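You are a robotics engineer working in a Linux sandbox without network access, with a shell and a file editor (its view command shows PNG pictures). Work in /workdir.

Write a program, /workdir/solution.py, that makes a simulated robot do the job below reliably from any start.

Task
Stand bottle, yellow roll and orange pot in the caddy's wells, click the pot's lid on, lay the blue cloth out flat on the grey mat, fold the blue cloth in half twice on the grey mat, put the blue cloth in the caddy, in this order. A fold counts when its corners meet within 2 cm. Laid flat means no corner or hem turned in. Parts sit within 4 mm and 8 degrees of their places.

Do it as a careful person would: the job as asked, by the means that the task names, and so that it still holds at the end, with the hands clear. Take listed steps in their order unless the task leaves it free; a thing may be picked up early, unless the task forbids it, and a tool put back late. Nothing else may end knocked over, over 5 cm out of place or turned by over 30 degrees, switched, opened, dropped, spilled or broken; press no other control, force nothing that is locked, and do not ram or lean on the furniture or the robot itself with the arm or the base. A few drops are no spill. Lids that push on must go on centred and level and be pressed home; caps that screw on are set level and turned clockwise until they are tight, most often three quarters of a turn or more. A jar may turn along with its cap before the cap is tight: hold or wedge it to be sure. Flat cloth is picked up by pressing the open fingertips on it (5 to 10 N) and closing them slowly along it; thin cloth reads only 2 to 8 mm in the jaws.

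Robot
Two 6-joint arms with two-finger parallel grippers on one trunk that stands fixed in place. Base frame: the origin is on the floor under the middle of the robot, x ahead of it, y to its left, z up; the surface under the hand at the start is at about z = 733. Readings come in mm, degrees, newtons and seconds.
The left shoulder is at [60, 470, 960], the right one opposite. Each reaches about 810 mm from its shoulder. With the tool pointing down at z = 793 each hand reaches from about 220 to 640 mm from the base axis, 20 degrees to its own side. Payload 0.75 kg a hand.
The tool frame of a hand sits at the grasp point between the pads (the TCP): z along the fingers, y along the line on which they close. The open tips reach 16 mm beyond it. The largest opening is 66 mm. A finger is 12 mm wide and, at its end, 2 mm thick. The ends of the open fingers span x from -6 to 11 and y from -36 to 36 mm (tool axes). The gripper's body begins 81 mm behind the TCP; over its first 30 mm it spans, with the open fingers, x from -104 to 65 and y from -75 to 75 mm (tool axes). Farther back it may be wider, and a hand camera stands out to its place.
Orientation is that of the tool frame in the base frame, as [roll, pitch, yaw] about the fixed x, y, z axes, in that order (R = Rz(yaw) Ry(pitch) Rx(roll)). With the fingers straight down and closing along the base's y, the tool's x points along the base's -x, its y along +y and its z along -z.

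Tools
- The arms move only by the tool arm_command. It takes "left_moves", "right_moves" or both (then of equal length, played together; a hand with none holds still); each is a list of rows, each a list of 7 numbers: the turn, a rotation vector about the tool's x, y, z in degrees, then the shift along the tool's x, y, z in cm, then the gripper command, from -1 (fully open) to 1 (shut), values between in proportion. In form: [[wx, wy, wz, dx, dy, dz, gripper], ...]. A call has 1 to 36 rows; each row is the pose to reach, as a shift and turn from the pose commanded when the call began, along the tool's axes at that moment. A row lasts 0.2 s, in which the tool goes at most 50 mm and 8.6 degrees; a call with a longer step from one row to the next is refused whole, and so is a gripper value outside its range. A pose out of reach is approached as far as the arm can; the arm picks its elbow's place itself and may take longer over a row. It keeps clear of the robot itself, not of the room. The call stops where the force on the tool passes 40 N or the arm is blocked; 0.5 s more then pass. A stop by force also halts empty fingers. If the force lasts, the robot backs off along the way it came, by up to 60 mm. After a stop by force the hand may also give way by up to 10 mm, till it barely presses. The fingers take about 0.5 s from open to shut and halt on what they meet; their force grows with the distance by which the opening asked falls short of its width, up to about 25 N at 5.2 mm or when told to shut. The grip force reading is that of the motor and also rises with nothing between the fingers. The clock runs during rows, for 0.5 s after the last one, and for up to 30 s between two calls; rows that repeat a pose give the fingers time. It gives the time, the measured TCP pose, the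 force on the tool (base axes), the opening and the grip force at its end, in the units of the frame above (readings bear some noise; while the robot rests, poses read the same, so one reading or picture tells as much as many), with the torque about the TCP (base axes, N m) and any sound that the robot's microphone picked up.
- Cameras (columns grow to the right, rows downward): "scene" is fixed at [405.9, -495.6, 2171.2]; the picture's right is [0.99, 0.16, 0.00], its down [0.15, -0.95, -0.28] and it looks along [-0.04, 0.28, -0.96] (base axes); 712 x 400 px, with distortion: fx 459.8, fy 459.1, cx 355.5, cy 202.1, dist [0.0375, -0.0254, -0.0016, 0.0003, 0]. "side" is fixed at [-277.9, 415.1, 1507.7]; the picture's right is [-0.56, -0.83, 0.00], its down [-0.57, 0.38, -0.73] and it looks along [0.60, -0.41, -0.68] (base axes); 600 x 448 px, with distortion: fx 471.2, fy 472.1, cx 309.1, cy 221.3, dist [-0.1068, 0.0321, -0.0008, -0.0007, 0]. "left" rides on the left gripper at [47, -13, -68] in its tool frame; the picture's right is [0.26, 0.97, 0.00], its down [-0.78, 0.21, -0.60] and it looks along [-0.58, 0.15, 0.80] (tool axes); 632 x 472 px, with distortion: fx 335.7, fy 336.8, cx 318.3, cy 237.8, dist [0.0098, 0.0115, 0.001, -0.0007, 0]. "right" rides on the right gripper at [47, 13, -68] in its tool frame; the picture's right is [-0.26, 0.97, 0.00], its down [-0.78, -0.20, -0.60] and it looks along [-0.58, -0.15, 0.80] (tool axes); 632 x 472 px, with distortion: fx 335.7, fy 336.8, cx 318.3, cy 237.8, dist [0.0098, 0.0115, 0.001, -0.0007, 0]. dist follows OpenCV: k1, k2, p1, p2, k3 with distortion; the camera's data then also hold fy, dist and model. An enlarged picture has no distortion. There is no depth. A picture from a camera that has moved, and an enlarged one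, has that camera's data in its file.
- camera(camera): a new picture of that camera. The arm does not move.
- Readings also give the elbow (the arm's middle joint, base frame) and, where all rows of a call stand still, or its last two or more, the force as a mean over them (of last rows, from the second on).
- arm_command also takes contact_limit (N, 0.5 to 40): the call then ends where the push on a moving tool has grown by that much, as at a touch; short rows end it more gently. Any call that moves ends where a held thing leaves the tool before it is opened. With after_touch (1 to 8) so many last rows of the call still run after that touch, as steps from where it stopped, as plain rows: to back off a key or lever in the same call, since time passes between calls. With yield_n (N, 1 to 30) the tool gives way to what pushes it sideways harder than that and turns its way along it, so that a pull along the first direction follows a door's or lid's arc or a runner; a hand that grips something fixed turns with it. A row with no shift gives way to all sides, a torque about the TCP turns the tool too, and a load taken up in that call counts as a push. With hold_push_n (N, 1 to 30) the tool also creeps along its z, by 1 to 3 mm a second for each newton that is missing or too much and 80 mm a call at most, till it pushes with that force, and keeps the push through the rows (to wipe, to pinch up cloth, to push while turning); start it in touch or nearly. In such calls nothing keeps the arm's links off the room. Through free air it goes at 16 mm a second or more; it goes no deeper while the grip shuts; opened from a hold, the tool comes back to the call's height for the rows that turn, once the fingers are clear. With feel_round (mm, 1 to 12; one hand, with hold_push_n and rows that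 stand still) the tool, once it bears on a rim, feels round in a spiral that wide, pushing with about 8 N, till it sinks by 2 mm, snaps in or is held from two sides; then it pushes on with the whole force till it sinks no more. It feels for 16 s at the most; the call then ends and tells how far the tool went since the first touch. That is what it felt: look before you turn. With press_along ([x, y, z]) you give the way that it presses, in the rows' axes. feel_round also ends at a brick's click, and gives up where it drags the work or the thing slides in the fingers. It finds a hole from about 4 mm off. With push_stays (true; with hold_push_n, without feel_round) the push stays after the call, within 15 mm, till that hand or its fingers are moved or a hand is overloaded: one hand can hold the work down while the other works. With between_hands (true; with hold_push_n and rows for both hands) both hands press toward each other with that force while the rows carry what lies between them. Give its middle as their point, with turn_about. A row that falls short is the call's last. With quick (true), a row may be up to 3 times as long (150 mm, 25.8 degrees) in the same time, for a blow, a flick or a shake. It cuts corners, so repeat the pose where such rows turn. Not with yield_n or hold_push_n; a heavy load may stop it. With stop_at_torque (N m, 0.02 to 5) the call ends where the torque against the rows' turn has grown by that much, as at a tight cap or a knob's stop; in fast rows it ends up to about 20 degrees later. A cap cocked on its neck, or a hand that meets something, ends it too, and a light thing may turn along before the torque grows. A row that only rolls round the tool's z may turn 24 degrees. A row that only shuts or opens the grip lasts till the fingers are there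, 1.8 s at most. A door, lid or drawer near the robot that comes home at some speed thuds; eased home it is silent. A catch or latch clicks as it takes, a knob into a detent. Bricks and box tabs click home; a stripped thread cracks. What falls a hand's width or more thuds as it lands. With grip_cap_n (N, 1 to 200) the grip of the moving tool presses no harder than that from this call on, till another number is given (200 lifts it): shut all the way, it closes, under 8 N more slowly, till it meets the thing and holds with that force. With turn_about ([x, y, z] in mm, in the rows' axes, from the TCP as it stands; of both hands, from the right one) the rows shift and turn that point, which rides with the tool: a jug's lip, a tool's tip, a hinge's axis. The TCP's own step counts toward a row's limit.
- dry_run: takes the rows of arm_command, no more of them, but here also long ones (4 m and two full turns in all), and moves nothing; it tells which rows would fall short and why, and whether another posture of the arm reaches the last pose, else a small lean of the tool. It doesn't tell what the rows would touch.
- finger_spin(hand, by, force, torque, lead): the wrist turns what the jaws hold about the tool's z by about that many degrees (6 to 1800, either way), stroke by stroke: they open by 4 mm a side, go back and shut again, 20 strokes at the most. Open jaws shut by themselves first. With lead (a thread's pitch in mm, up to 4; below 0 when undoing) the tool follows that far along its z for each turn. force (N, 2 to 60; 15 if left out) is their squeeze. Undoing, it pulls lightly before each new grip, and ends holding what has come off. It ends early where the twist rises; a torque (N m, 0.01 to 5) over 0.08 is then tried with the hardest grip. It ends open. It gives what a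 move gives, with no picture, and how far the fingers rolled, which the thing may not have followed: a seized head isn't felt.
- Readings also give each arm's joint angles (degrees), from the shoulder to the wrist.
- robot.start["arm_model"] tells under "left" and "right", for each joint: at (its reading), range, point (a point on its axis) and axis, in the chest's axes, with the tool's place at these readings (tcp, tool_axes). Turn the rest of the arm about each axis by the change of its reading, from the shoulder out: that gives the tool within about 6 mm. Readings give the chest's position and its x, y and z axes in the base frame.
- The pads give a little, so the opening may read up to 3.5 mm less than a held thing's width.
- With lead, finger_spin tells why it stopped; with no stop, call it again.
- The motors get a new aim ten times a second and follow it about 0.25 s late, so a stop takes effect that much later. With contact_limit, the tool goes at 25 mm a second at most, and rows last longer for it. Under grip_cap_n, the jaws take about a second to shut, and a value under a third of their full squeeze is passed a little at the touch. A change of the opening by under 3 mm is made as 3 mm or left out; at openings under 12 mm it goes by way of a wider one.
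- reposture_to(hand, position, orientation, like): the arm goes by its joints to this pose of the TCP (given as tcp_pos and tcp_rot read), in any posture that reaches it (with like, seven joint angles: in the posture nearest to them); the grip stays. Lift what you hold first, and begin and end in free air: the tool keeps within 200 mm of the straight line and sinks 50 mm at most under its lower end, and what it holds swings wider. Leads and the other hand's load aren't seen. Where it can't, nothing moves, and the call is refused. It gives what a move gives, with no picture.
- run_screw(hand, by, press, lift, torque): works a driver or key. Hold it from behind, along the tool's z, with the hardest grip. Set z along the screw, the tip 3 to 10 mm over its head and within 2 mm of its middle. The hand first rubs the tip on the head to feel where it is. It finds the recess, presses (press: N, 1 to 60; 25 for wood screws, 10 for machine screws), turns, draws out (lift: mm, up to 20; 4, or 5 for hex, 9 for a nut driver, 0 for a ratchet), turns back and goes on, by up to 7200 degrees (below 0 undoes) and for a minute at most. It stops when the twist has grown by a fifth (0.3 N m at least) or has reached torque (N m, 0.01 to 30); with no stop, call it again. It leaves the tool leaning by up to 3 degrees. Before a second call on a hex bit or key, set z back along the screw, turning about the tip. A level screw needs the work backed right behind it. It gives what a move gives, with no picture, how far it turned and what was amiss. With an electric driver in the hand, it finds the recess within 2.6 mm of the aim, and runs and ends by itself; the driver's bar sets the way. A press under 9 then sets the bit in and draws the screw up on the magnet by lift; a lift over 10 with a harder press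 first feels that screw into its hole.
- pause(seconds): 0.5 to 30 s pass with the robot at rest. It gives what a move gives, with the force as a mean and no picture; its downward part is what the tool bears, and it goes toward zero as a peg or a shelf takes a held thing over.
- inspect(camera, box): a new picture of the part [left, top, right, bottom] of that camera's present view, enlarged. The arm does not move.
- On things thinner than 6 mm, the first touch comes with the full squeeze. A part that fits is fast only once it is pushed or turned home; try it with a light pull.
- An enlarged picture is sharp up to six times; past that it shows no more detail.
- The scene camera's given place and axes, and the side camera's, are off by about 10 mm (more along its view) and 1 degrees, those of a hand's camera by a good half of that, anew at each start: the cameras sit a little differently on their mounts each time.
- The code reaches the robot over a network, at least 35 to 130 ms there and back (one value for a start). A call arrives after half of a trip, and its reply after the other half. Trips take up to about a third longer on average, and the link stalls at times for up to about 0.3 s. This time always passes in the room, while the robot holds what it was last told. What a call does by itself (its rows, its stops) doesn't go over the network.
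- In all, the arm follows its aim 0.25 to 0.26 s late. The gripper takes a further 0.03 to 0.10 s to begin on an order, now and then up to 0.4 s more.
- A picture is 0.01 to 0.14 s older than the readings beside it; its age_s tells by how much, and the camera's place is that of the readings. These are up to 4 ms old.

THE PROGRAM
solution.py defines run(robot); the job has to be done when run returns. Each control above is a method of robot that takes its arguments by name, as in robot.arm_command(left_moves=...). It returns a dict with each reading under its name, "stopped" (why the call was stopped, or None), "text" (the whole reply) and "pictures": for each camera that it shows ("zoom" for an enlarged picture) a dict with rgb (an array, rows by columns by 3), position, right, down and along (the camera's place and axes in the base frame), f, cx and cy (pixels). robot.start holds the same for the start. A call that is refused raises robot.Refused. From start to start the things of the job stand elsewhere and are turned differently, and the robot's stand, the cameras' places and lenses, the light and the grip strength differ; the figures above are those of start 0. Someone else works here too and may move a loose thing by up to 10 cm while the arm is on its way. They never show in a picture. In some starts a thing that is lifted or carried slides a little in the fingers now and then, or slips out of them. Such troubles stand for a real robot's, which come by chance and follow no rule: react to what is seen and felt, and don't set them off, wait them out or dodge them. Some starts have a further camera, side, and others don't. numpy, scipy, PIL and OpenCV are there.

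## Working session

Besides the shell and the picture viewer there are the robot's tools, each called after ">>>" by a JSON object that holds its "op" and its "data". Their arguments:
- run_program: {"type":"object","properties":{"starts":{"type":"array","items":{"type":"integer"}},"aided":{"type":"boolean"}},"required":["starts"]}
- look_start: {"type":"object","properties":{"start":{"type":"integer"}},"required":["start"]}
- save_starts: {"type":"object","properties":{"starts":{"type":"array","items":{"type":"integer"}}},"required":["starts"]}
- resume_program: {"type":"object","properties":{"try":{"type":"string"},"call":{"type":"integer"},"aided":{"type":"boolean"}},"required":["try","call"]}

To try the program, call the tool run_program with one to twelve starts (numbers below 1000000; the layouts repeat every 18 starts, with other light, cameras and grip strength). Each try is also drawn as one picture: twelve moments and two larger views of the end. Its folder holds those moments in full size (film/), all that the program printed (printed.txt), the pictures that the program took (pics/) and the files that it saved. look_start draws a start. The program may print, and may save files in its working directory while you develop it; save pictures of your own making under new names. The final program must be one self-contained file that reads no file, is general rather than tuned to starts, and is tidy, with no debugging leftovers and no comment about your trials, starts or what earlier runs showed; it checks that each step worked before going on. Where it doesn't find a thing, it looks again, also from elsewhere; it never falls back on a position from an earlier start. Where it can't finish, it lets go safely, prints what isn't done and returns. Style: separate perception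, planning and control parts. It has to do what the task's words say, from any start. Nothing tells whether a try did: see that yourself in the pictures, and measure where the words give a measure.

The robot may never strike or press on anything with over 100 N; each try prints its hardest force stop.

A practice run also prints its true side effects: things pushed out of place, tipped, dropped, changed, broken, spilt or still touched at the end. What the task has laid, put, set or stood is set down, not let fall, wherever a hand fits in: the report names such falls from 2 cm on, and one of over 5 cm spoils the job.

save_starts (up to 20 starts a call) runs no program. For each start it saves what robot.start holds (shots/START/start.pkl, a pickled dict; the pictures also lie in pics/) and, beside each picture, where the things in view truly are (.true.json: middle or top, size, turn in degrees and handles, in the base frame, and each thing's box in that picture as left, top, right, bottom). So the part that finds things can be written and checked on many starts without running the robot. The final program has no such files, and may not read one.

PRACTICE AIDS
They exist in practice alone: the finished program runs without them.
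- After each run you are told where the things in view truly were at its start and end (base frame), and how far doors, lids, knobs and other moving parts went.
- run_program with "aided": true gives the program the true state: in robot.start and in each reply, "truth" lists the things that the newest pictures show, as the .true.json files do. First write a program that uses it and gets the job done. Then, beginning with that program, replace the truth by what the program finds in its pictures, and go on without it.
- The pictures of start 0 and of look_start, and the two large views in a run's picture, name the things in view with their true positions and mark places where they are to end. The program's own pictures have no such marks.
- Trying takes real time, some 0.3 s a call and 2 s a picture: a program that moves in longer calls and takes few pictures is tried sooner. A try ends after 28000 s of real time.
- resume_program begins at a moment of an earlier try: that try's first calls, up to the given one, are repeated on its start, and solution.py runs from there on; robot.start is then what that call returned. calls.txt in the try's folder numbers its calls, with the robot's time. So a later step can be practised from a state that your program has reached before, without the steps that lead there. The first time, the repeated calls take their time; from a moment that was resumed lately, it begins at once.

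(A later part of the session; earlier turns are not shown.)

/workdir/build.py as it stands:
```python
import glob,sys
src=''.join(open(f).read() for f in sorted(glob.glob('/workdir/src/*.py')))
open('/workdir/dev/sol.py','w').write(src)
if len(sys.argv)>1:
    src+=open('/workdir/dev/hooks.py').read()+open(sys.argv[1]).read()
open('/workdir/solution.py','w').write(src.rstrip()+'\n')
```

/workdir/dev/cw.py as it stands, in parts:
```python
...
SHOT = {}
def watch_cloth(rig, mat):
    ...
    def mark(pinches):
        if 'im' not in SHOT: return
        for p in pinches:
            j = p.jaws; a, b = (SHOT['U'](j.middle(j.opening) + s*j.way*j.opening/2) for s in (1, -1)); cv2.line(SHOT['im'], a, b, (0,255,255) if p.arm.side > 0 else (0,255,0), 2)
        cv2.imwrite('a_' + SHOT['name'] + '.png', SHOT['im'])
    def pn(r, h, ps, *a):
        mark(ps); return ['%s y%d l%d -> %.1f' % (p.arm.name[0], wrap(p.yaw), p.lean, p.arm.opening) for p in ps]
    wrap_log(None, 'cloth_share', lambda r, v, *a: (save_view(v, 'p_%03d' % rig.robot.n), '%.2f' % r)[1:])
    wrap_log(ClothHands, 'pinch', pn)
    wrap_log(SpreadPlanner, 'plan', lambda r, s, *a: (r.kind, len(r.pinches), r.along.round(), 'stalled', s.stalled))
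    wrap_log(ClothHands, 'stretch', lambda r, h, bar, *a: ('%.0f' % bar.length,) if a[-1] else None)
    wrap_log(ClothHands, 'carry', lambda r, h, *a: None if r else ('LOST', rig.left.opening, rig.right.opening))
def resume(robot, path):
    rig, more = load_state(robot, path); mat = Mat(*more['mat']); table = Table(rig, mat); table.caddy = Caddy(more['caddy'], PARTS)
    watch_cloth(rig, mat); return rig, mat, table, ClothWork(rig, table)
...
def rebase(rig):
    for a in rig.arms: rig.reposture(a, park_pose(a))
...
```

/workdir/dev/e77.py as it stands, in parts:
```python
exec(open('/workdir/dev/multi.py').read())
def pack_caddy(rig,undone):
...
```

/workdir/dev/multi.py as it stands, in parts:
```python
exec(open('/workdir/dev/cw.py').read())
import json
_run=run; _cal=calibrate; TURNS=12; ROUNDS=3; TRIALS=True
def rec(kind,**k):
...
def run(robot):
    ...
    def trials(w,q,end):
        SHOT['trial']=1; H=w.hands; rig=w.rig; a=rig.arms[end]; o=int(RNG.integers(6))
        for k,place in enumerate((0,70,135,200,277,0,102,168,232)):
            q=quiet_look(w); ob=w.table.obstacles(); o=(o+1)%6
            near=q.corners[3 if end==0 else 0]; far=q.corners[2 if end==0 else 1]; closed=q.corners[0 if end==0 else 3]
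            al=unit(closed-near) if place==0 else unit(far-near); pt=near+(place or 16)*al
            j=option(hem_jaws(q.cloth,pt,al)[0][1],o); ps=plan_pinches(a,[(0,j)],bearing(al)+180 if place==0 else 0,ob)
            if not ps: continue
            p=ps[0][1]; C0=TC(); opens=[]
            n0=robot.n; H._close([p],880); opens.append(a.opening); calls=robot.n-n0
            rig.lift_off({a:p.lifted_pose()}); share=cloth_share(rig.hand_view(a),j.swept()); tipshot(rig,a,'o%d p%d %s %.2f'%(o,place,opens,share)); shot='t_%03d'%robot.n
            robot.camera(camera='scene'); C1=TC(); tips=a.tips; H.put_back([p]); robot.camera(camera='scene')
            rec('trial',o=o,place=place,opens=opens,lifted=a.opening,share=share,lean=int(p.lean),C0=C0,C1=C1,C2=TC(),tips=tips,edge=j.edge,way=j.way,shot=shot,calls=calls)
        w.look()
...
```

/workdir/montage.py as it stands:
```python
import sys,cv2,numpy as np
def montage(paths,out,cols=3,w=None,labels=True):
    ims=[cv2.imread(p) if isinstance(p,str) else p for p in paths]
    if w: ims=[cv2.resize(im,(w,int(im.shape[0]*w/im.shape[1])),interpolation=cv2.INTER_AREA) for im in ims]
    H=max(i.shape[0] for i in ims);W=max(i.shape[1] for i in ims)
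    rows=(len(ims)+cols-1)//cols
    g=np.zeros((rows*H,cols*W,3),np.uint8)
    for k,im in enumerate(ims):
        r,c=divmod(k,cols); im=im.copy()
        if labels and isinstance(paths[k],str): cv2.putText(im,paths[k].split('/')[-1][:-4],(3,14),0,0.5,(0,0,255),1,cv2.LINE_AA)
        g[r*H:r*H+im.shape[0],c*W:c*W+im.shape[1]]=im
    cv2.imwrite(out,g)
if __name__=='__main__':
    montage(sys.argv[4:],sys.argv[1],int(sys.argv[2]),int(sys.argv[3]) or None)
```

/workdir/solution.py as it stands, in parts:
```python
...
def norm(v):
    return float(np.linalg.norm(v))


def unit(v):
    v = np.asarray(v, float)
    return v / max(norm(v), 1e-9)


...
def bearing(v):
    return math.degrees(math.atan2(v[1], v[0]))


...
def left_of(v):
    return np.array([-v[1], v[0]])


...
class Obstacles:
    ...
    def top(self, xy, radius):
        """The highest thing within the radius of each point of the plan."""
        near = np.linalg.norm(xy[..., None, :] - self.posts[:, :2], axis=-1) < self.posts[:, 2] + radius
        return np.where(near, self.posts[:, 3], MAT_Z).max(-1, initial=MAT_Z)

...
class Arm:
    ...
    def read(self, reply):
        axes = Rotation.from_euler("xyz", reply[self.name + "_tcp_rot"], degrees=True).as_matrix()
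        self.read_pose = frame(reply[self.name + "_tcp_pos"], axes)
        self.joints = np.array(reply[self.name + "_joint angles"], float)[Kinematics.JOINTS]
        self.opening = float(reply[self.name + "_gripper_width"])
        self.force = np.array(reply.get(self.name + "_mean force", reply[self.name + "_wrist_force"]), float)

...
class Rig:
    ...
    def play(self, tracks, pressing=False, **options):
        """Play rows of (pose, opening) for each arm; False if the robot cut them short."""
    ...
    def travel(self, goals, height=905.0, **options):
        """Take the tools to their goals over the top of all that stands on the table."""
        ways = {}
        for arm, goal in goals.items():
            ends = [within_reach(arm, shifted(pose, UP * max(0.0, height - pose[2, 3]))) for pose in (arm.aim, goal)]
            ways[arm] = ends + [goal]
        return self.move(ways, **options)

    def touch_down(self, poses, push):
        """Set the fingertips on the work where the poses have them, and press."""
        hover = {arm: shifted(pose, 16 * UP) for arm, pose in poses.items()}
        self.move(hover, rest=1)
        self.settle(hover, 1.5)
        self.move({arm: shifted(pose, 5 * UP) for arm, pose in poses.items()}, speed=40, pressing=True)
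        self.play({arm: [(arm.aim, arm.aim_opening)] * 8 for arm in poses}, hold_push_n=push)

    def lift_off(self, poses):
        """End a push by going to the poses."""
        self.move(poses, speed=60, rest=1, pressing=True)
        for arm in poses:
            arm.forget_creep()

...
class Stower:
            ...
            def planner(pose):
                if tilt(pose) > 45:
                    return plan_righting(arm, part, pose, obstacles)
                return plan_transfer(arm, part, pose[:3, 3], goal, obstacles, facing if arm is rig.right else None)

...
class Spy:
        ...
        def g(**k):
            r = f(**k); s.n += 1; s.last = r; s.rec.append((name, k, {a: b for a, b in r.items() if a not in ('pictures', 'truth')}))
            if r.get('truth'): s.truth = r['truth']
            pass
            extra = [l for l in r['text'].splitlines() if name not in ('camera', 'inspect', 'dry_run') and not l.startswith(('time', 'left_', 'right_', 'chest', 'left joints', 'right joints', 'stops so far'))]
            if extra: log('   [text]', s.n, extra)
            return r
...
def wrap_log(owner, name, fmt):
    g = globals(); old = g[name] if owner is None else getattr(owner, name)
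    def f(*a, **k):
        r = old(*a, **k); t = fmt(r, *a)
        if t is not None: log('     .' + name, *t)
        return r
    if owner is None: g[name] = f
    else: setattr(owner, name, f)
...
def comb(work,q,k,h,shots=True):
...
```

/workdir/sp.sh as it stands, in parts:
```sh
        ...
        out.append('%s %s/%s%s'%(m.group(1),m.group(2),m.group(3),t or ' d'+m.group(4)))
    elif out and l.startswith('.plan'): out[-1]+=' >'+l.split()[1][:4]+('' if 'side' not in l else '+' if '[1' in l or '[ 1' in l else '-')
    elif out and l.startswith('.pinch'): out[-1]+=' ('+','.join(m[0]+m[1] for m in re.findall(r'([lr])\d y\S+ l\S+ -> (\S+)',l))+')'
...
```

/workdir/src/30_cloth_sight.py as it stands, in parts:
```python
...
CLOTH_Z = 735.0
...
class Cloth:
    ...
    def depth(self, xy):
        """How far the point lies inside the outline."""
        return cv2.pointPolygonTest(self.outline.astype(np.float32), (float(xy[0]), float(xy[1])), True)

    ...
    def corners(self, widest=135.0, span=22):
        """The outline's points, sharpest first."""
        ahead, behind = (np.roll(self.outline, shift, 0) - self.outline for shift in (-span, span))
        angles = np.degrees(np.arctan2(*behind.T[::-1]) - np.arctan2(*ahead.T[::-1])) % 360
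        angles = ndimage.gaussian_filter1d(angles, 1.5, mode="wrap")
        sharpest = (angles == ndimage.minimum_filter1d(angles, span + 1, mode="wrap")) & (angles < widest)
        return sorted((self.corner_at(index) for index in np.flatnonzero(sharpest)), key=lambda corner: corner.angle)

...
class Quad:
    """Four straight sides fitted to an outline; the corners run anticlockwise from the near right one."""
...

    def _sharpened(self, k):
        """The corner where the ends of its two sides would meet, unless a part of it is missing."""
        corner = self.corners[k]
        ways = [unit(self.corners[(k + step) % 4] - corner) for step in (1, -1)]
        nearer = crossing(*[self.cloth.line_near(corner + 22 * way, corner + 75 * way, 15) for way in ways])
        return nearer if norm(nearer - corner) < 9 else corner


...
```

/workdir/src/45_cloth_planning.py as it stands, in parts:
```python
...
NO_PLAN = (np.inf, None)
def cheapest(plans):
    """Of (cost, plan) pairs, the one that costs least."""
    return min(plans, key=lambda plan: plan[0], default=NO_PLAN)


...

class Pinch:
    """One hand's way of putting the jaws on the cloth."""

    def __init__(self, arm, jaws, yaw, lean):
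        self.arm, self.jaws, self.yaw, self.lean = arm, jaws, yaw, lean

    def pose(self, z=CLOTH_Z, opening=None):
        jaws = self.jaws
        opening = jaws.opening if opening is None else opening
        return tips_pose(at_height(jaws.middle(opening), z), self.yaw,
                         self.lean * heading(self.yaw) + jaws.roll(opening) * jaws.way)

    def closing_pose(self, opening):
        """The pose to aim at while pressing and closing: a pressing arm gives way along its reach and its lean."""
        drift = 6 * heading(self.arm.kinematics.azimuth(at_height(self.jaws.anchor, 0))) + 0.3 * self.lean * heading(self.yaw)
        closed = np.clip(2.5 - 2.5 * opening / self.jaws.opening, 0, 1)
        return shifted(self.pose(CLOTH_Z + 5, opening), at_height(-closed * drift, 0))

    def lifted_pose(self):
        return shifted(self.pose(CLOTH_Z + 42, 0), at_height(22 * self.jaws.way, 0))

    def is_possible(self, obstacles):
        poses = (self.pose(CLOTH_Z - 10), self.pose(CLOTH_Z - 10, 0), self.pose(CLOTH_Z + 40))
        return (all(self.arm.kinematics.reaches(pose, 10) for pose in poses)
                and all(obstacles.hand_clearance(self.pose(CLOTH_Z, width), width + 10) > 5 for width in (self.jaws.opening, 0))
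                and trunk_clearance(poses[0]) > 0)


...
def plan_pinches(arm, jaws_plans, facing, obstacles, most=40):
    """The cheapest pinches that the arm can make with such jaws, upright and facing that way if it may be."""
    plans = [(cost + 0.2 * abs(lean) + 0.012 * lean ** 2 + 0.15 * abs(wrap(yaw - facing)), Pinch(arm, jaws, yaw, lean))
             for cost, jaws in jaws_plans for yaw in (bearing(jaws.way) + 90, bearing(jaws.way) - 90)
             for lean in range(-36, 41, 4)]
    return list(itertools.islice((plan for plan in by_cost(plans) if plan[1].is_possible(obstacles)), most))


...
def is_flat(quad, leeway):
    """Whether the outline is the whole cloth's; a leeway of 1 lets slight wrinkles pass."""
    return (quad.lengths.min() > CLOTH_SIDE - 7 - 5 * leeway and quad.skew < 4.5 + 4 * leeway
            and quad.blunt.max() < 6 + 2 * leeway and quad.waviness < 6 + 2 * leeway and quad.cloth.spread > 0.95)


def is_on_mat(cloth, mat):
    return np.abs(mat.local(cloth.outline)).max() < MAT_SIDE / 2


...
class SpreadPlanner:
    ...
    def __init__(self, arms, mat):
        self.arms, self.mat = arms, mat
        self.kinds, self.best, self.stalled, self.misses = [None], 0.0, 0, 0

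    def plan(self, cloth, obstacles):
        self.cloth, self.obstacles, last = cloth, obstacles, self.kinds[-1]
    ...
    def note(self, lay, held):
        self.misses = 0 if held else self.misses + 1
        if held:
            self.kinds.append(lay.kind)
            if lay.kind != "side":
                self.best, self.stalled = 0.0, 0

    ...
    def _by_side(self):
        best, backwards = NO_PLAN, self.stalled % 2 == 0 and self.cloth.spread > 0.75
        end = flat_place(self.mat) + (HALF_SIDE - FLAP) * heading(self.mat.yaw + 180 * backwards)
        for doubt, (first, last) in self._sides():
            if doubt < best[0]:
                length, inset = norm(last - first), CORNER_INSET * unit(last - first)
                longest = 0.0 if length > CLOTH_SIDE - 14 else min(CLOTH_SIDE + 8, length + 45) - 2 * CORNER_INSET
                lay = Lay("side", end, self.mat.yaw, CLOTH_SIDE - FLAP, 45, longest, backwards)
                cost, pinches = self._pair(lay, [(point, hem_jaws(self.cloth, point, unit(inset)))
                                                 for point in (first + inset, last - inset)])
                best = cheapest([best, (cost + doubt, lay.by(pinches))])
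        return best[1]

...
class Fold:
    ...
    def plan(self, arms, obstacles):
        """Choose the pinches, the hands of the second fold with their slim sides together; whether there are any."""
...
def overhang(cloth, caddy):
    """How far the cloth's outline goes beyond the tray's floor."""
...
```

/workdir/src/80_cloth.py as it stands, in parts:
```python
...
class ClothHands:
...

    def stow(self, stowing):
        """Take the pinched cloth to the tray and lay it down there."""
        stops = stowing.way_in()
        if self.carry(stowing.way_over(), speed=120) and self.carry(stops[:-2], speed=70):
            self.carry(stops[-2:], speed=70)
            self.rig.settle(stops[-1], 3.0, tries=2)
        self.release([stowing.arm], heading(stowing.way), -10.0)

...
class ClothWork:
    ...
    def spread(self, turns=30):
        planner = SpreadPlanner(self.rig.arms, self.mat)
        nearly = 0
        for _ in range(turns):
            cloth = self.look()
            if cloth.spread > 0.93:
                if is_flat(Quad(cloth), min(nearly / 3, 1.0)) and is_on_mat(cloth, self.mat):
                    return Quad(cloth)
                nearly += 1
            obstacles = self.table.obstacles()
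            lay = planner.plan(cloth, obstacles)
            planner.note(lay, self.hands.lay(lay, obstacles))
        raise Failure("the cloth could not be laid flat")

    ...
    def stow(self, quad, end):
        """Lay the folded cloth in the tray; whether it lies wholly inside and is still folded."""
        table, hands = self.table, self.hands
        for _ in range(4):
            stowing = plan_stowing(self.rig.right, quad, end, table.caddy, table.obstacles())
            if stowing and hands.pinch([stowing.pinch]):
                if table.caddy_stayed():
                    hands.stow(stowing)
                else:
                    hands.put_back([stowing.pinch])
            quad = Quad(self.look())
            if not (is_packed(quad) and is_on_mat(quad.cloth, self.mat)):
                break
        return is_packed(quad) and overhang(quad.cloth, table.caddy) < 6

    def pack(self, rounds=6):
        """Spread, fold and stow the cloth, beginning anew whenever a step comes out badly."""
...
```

```bash
cd /workdir; cat runs/104_start40/log.txt | cut -c1-170; python3 montage.py pics/m.png 5 330 runs/104_start40/t_*.png
```

```text
LOOK 613 0.99 spread 1.01 diam 410 len [296. 293. 295. 295.] skew 0 blunt [ 4.9 21.9  2.5  1.4] wav 3.9 c [ 18. -12.]
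comb right 224.30430026933902 -8
down 0.0 outer [49.8  2.7] inner [51.8  2.5] corner [33.7 -3.5 16. ]
w 20.9 outer [33.1  4.1] inner [56.   2.7] corner [25.3 -7.9 18. ]
w 41.4 outer [13.3  4.5] inner [56.7  2.9] corner [ 5.5 -6.9  1. ]
w 61.9 outer [-7.   4.3] inner [56.9  2.6] corner [11.2 -9.6 14. ]
up 61.9 outer [-12.4  32.1] inner [51.5 30.7] corner [ 7.6 -8.9 14. ]
LOOK 638 0.99 spread 1.01 diam 412 len [297. 287. 295. 297.] skew 1 blunt [5.7 3.4 2.3 1.1] wav 4.2 c [ 20. -11.]
```

View /workdir/pics/m.png

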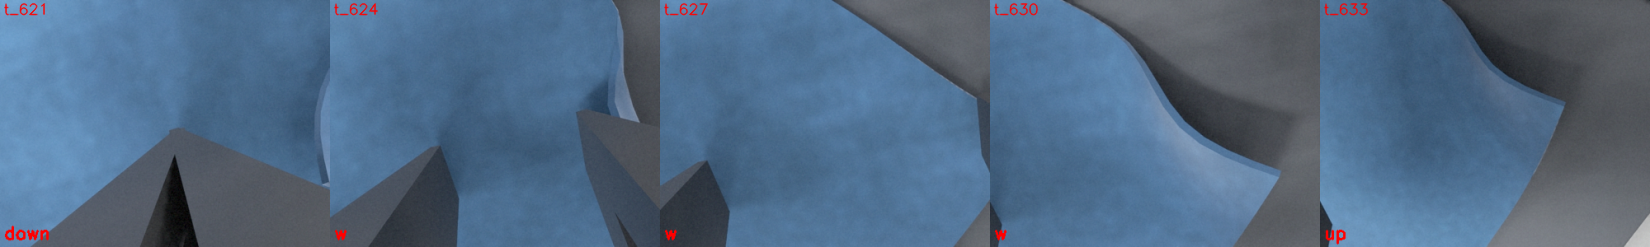

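```bash
cd /workdir && python3 - <<'E'
p='src/30_cloth_sight.py'; s=open(p).read()
s=s.replace('''    def _sharpened(self, k):''','''    def dents(self):
        """Where the outline falls short of each corner and each side: by how much, the point and the way in."""
        dents = [(blunt, corner, unit(self.corners.mean(0) - corner)) for blunt, corner in zip(self.blunt, self.corners)]
        for a, b in map(self.side, range(4)):
            point = min(np.linspace(a, b, 21)[2:-2], key=self.cloth.depth)
            dents.append((-self.cloth.depth(point), point, left_of(unit(b - a))))
        return dents

    def _sharpened(self, k):''')
open(p,'w').write(s)
p='src/45_cloth_planning.py'; s=open(p).read()
s=s.replace('''class Pinch:
''','''class CombJaws(Jaws):
    """Jaws that open instead: the inner finger pins the cloth, and the outer one strokes out what is turned in."""

    def __init__(self, dent, point, way):
        super().__init__(point + dent * way, way, dent + 8)
        self.opening = min(2 * dent + 24, 62)

    def roll(self, opening):
        return -math.degrees(math.atan2(1.2, max(opening, 8) + 2))


class Pinch:
''')
s=s.replace('''        poses = (self.pose(CLOTH_Z - 10), self.pose(CLOTH_Z - 10, 0), self.pose(CLOTH_Z + 40))
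''','''        poses = [self.pose(CLOTH_Z - 10, width) for width in (self.jaws.opening, 9, 0)] + [self.pose(CLOTH_Z + 40)]
''')
s=s.replace('''        self.kinds, self.best, self.stalled, self.misses = [None], 0.0, 0, 0

''','''        self.kinds, self.best, self.stalled, self.misses, self.combed = [None], 0.0, 0, 0, []

    def plan_combing(self, quad, obstacles):
        """A stroke over a corner or hem that is turned in and has had none since the cloth was laid, or None."""
        for dent, point, way in quad.dents():
            if 6 < dent < 30 and all(norm(point - done) > 50 for done in self.combed):
                self.combed.append(point)
                jaws = [(0.0, CombJaws(dent, point, way))]
                stroke = cheapest(plan for arm in self.arms for plan in plan_pinches(arm, jaws, bearing(way), obstacles, 1))[1]
                if stroke:
                    return stroke
        return None

''')
s=s.replace('''        if held:
            self.kinds.append(lay.kind)
''','''        if held:
            self.kinds.append(lay.kind)
            self.combed = []
''')
s=s.replace('''        best, backwards = NO_PLAN, self.stalled % 2 == 0 and self.cloth.spread > 0.75
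''','''        """Laid forwards, the cloth is turned over, and a corner that was turned under comes to lie on top."""
        tucked = self.combed and Quad(self.cloth).blunt.max() > 8
        best, backwards = NO_PLAN, self.stalled % 2 == 0 and self.cloth.spread > 0.75 and not tucked
''')
open(p,'w').write(s)
p='src/80_cloth.py'; s=open(p).read()
s=s.replace('''    def stow(self, stowing):''','''    def comb(self, stroke):
        rig, arm, widest = self.rig, stroke.arm, stroke.jaws.opening
        rig.travel({arm: stroke.pose(CLOTH_Z + 40, 0)}, height=880, opening=0)
        rig.touch_down({arm: stroke.pose(CLOTH_Z, 0)}, 5.0)
        rig.play({arm: [(stroke.pose(CLOTH_Z + 5, width), width) for width in np.linspace(0, widest, 13)[1:]]}, hold_push_n=5.0)
        rig.lift_off({arm: stroke.pose(CLOTH_Z + 40)})

    def stow(self, stowing):''')
s=s.replace('''            if cloth.spread > 0.93:
                if is_flat(Quad(cloth), min(nearly / 3, 1.0)) and is_on_mat(cloth, self.mat):
                    return Quad(cloth)
                nearly += 1
            obstacles = self.table.obstacles()
            lay = planner.plan(cloth, obstacles)
            planner.note(lay, self.hands.lay(lay, obstacles))
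''','''            obstacles, stroke = self.table.obstacles(), None
            if cloth.spread > 0.93:
                quad = Quad(cloth)
                if is_flat(quad, min(nearly / 3, 1.0)) and is_on_mat(cloth, self.mat):
                    return quad
                stroke = planner.plan_combing(quad, obstacles)
                nearly += not stroke
            if stroke:
                self.hands.comb(stroke)
            else:
                lay = planner.plan(cloth, obstacles)
                planner.note(lay, self.hands.lay(lay, obstacles))
''')
s=s.replace("overhang(quad.cloth, table.caddy) < 6","overhang(quad.cloth, table.caddy) < 12")
open(p,'w').write(s)
p='dev/cw.py'; s=open(p).read()
s=s.replace("    wrap_log(SpreadPlanner, 'plan'","    wrap_log(SpreadPlanner, 'plan_combing', lambda r, *a: (mark([r]), r.arm.name, r.lean)[1:] if r else None)\n    wrap_log(SpreadPlanner, 'plan'")
open(p,'w').write(s)
s=open('sp.sh').read().replace("    elif out and l.startswith('.plan'):","    elif out and l.startswith('.plan_comb'): out[-1]+=' >C'\n    elif out and l.startswith('.plan'):"); open('sp.sh','w').write(s)
p='dev/multi.py'; s=open(p).read()
s=s.replace("TURNS=12;","TURNS=16;"); open(p,'w').write(s)
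E
cat > dev/e79.py <<'E'
exec(open('/workdir/dev/multi.py').read())
def pack_caddy(rig,undone):
    SHOT['rig']=rig; rebase(rig); w=SHOT['work']; w.pack()
_multi=run
def run(robot):
    rig,mat,table,work=resume(robot,'/workdir/runs/103_start40/heap0.pkl'); SHOT['M']=mat; SHOT['work']=work; g=globals(); g['ROUNDS']=1; g['PLACES']=(0,70)
    g['Spy']=lambda r:rig.robot; g['Rig']=lambda r:rig
    _multi(robot)
E
sed -i 's/enumerate((0,70,135,200,277,0,102,168,232))/enumerate(PLACES)/; s/TRIALS=True/TRIALS=True; PLACES=(0,70,135,200,277,0,102,168,232)/' dev/multi.py
python3 build.py dev/e79.py; python3 -c "import ast;ast.parse(open('/workdir/dev/multi.py').read());ast.parse(open('/workdir/solution.py').read())"
```

```text
(no output)
```

>>> {"op": "resume_program", "data": {"try": "103_start40", "call": 733, "aided": true}}

```text
start 40: the program ran to its end; ended at 1124 s after 104 calls; force stops 0; side effects: none; picture: runs/105_start40/film.png
truly, at the start (base frame, mm): caddy middle [445.0, -421.0, 745.0], turned 124.0 degrees; small cleaner bottle middle [378.0, 152.0, 782.0], turned -74.0 degrees; bag roll middle [413.0, 332.0, 772.0], turned -99.0 degrees; shard pot middle [305.0, 357.0, 760.0], turned 19.0 degrees; shard pot lid middle [272.0, 181.0, 743.0], turned -93.0 degrees; blue cloth middle [563.0, 232.0, 749.0], its own corners [[578.0, 329.0, 731.0], [577.0, 238.0, 731.0], [502.0, 91.0, 734.0], [646.0, 225.0, 732.0]], 27% lying open; grey mat top [425.0, -71.0, 733.0], turned -90.0 degrees; caddy top [474.0, -402.0, 734.0], turned 124.0 degrees
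truly, at the end (base frame, mm): caddy middle [445.0, -421.0, 745.0], turned 124.0 degrees; small cleaner bottle middle [403.0, -535.0, 786.0], turned -1.0 degrees; bag roll middle [320.0, -411.0, 776.0], turned -117.0 degrees; shard pot middle [360.0, -471.0, 764.0], turned -17.0 degrees; shard pot lid middle [360.0, -471.0, 801.0], turned -71.0 degrees; blue cloth middle [430.0, -14.0, 735.0], its own corners [[287.0, -79.0, 740.0], [572.0, -88.0, 746.0], [570.0, -89.0, 735.0], [289.0, -82.0, 740.0]], 50% lying open; grey mat top [425.0, -71.0, 733.0], turned -90.0 degrees; caddy top [474.0, -401.0, 734.0], turned 124.0 degrees
```

```bash
cd /workdir; cat runs/105_start40/log.txt | cut -c1-170 | tail -40; grep -E '"(trial)"' runs/105_start40/rec.jsonl | cut -c1-200
```

```text
saved heap0 at call 610 real 1
LOOK 613 0.99 spread 1.01 diam 409 len [296. 293. 296. 295.] skew 0 blunt [ 5.  22.   2.8  1.4] wav 4.0 c [ 18. -12.]
     .plan_combing right -8
LOOK 625 0.98 spread 1.01 diam 412 len [293. 290. 295. 295.] skew 1 blunt [3.8 3.5 2.6 0.2] wav 4.3 c [ 19. -12.]
saved flat0 at call 625 real 26
     .pinch l y-89 l4 -> 1.5 r y90 l0 -> 1.5
LOOK 637 0.67 spread 0.33 diam 309 len [ 99. 288.  97. 299.] skew 5 blunt [0.1 4.  2.5 2.6] wav 2.5 c [-43.  -8.] gaps [287. 371. 233. 244. 374. 286.] [[247, -213, 885], 
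     aim [[-15.0, 3.0], [-13.0, 2.0]]
     ._follow 640 [[-2.5, 0.0], [0.0, -7.0]] [0. 0.]
     ._follow 643 [[1.0, 1.0], [0.75, 0.25]] [0. 0.]
     ._follow 647 [[0.0, 1.5], [-0.5, -2.0]] [0.5 0.5]
     ._follow 650 [[1.5, 0.0], [-1.5, 1.5]] [0.5 0.5]
LOOK 656 0.5 spread 0.51 diam 331 len [147. 296. 147. 300.] skew 2 blunt [1.8 1.6 3.9 1.8] wav 1.9 c [-67.  -4.] gaps [289. 286.   4.  13. 292. 289.] [[435, -212, 742], [
RESULT fold1 13 judged True
LOOK 670 0.51 spread 0.51 diam 330 len [297. 145. 299. 147.] skew 1 blunt [3.2 3.4 1.5 0.6] wav 2.4 c [16. 63.] gaps [287. 285.   3.  12. 290. 288.] [[302, -68, 743], [58
RESULT turned 12 judged True
LOOK 673 0.51 spread 0.51 diam 330
     .cloth_share 0.31
LOOK 691 0.51 spread 0.51 diam 328
     .cloth_share 0.02
LOOK 711 0.5 spread 0.51 diam 328 len [292. 146. 302. 140.] skew 4 blunt [2.3 3.5 2.  1.9] wav 4.8 c [ 6. 59.] gaps [285. 283.   4.  11. 283. 281.] [[293, -75, 740], [578
711 The caddy is packed
END 711 210
{"kind": "trial", "n": 687, "round": 0, "o": 1, "place": 0, "opens": [4.2], "lifted": 39.9, "share": 0.3072463768115942, "lean": 0, "C0": [[302.9, -68.8, 743.0], [590.0, -79.0, 746.0], [588.0, -80.0, 
{"kind": "trial", "n": 707, "round": 0, "o": 2, "place": 70, "opens": [2.7], "lifted": 39.5, "share": 0.01529051987767584, "lean": 0, "C0": [[298.9, -76.8, 742.0], [585.0, -81.0, 746.0], [584.0, -82.0
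```

```bash
cd /workdir && python3 build.py dev/multi.py
```

```text
(no output)
```

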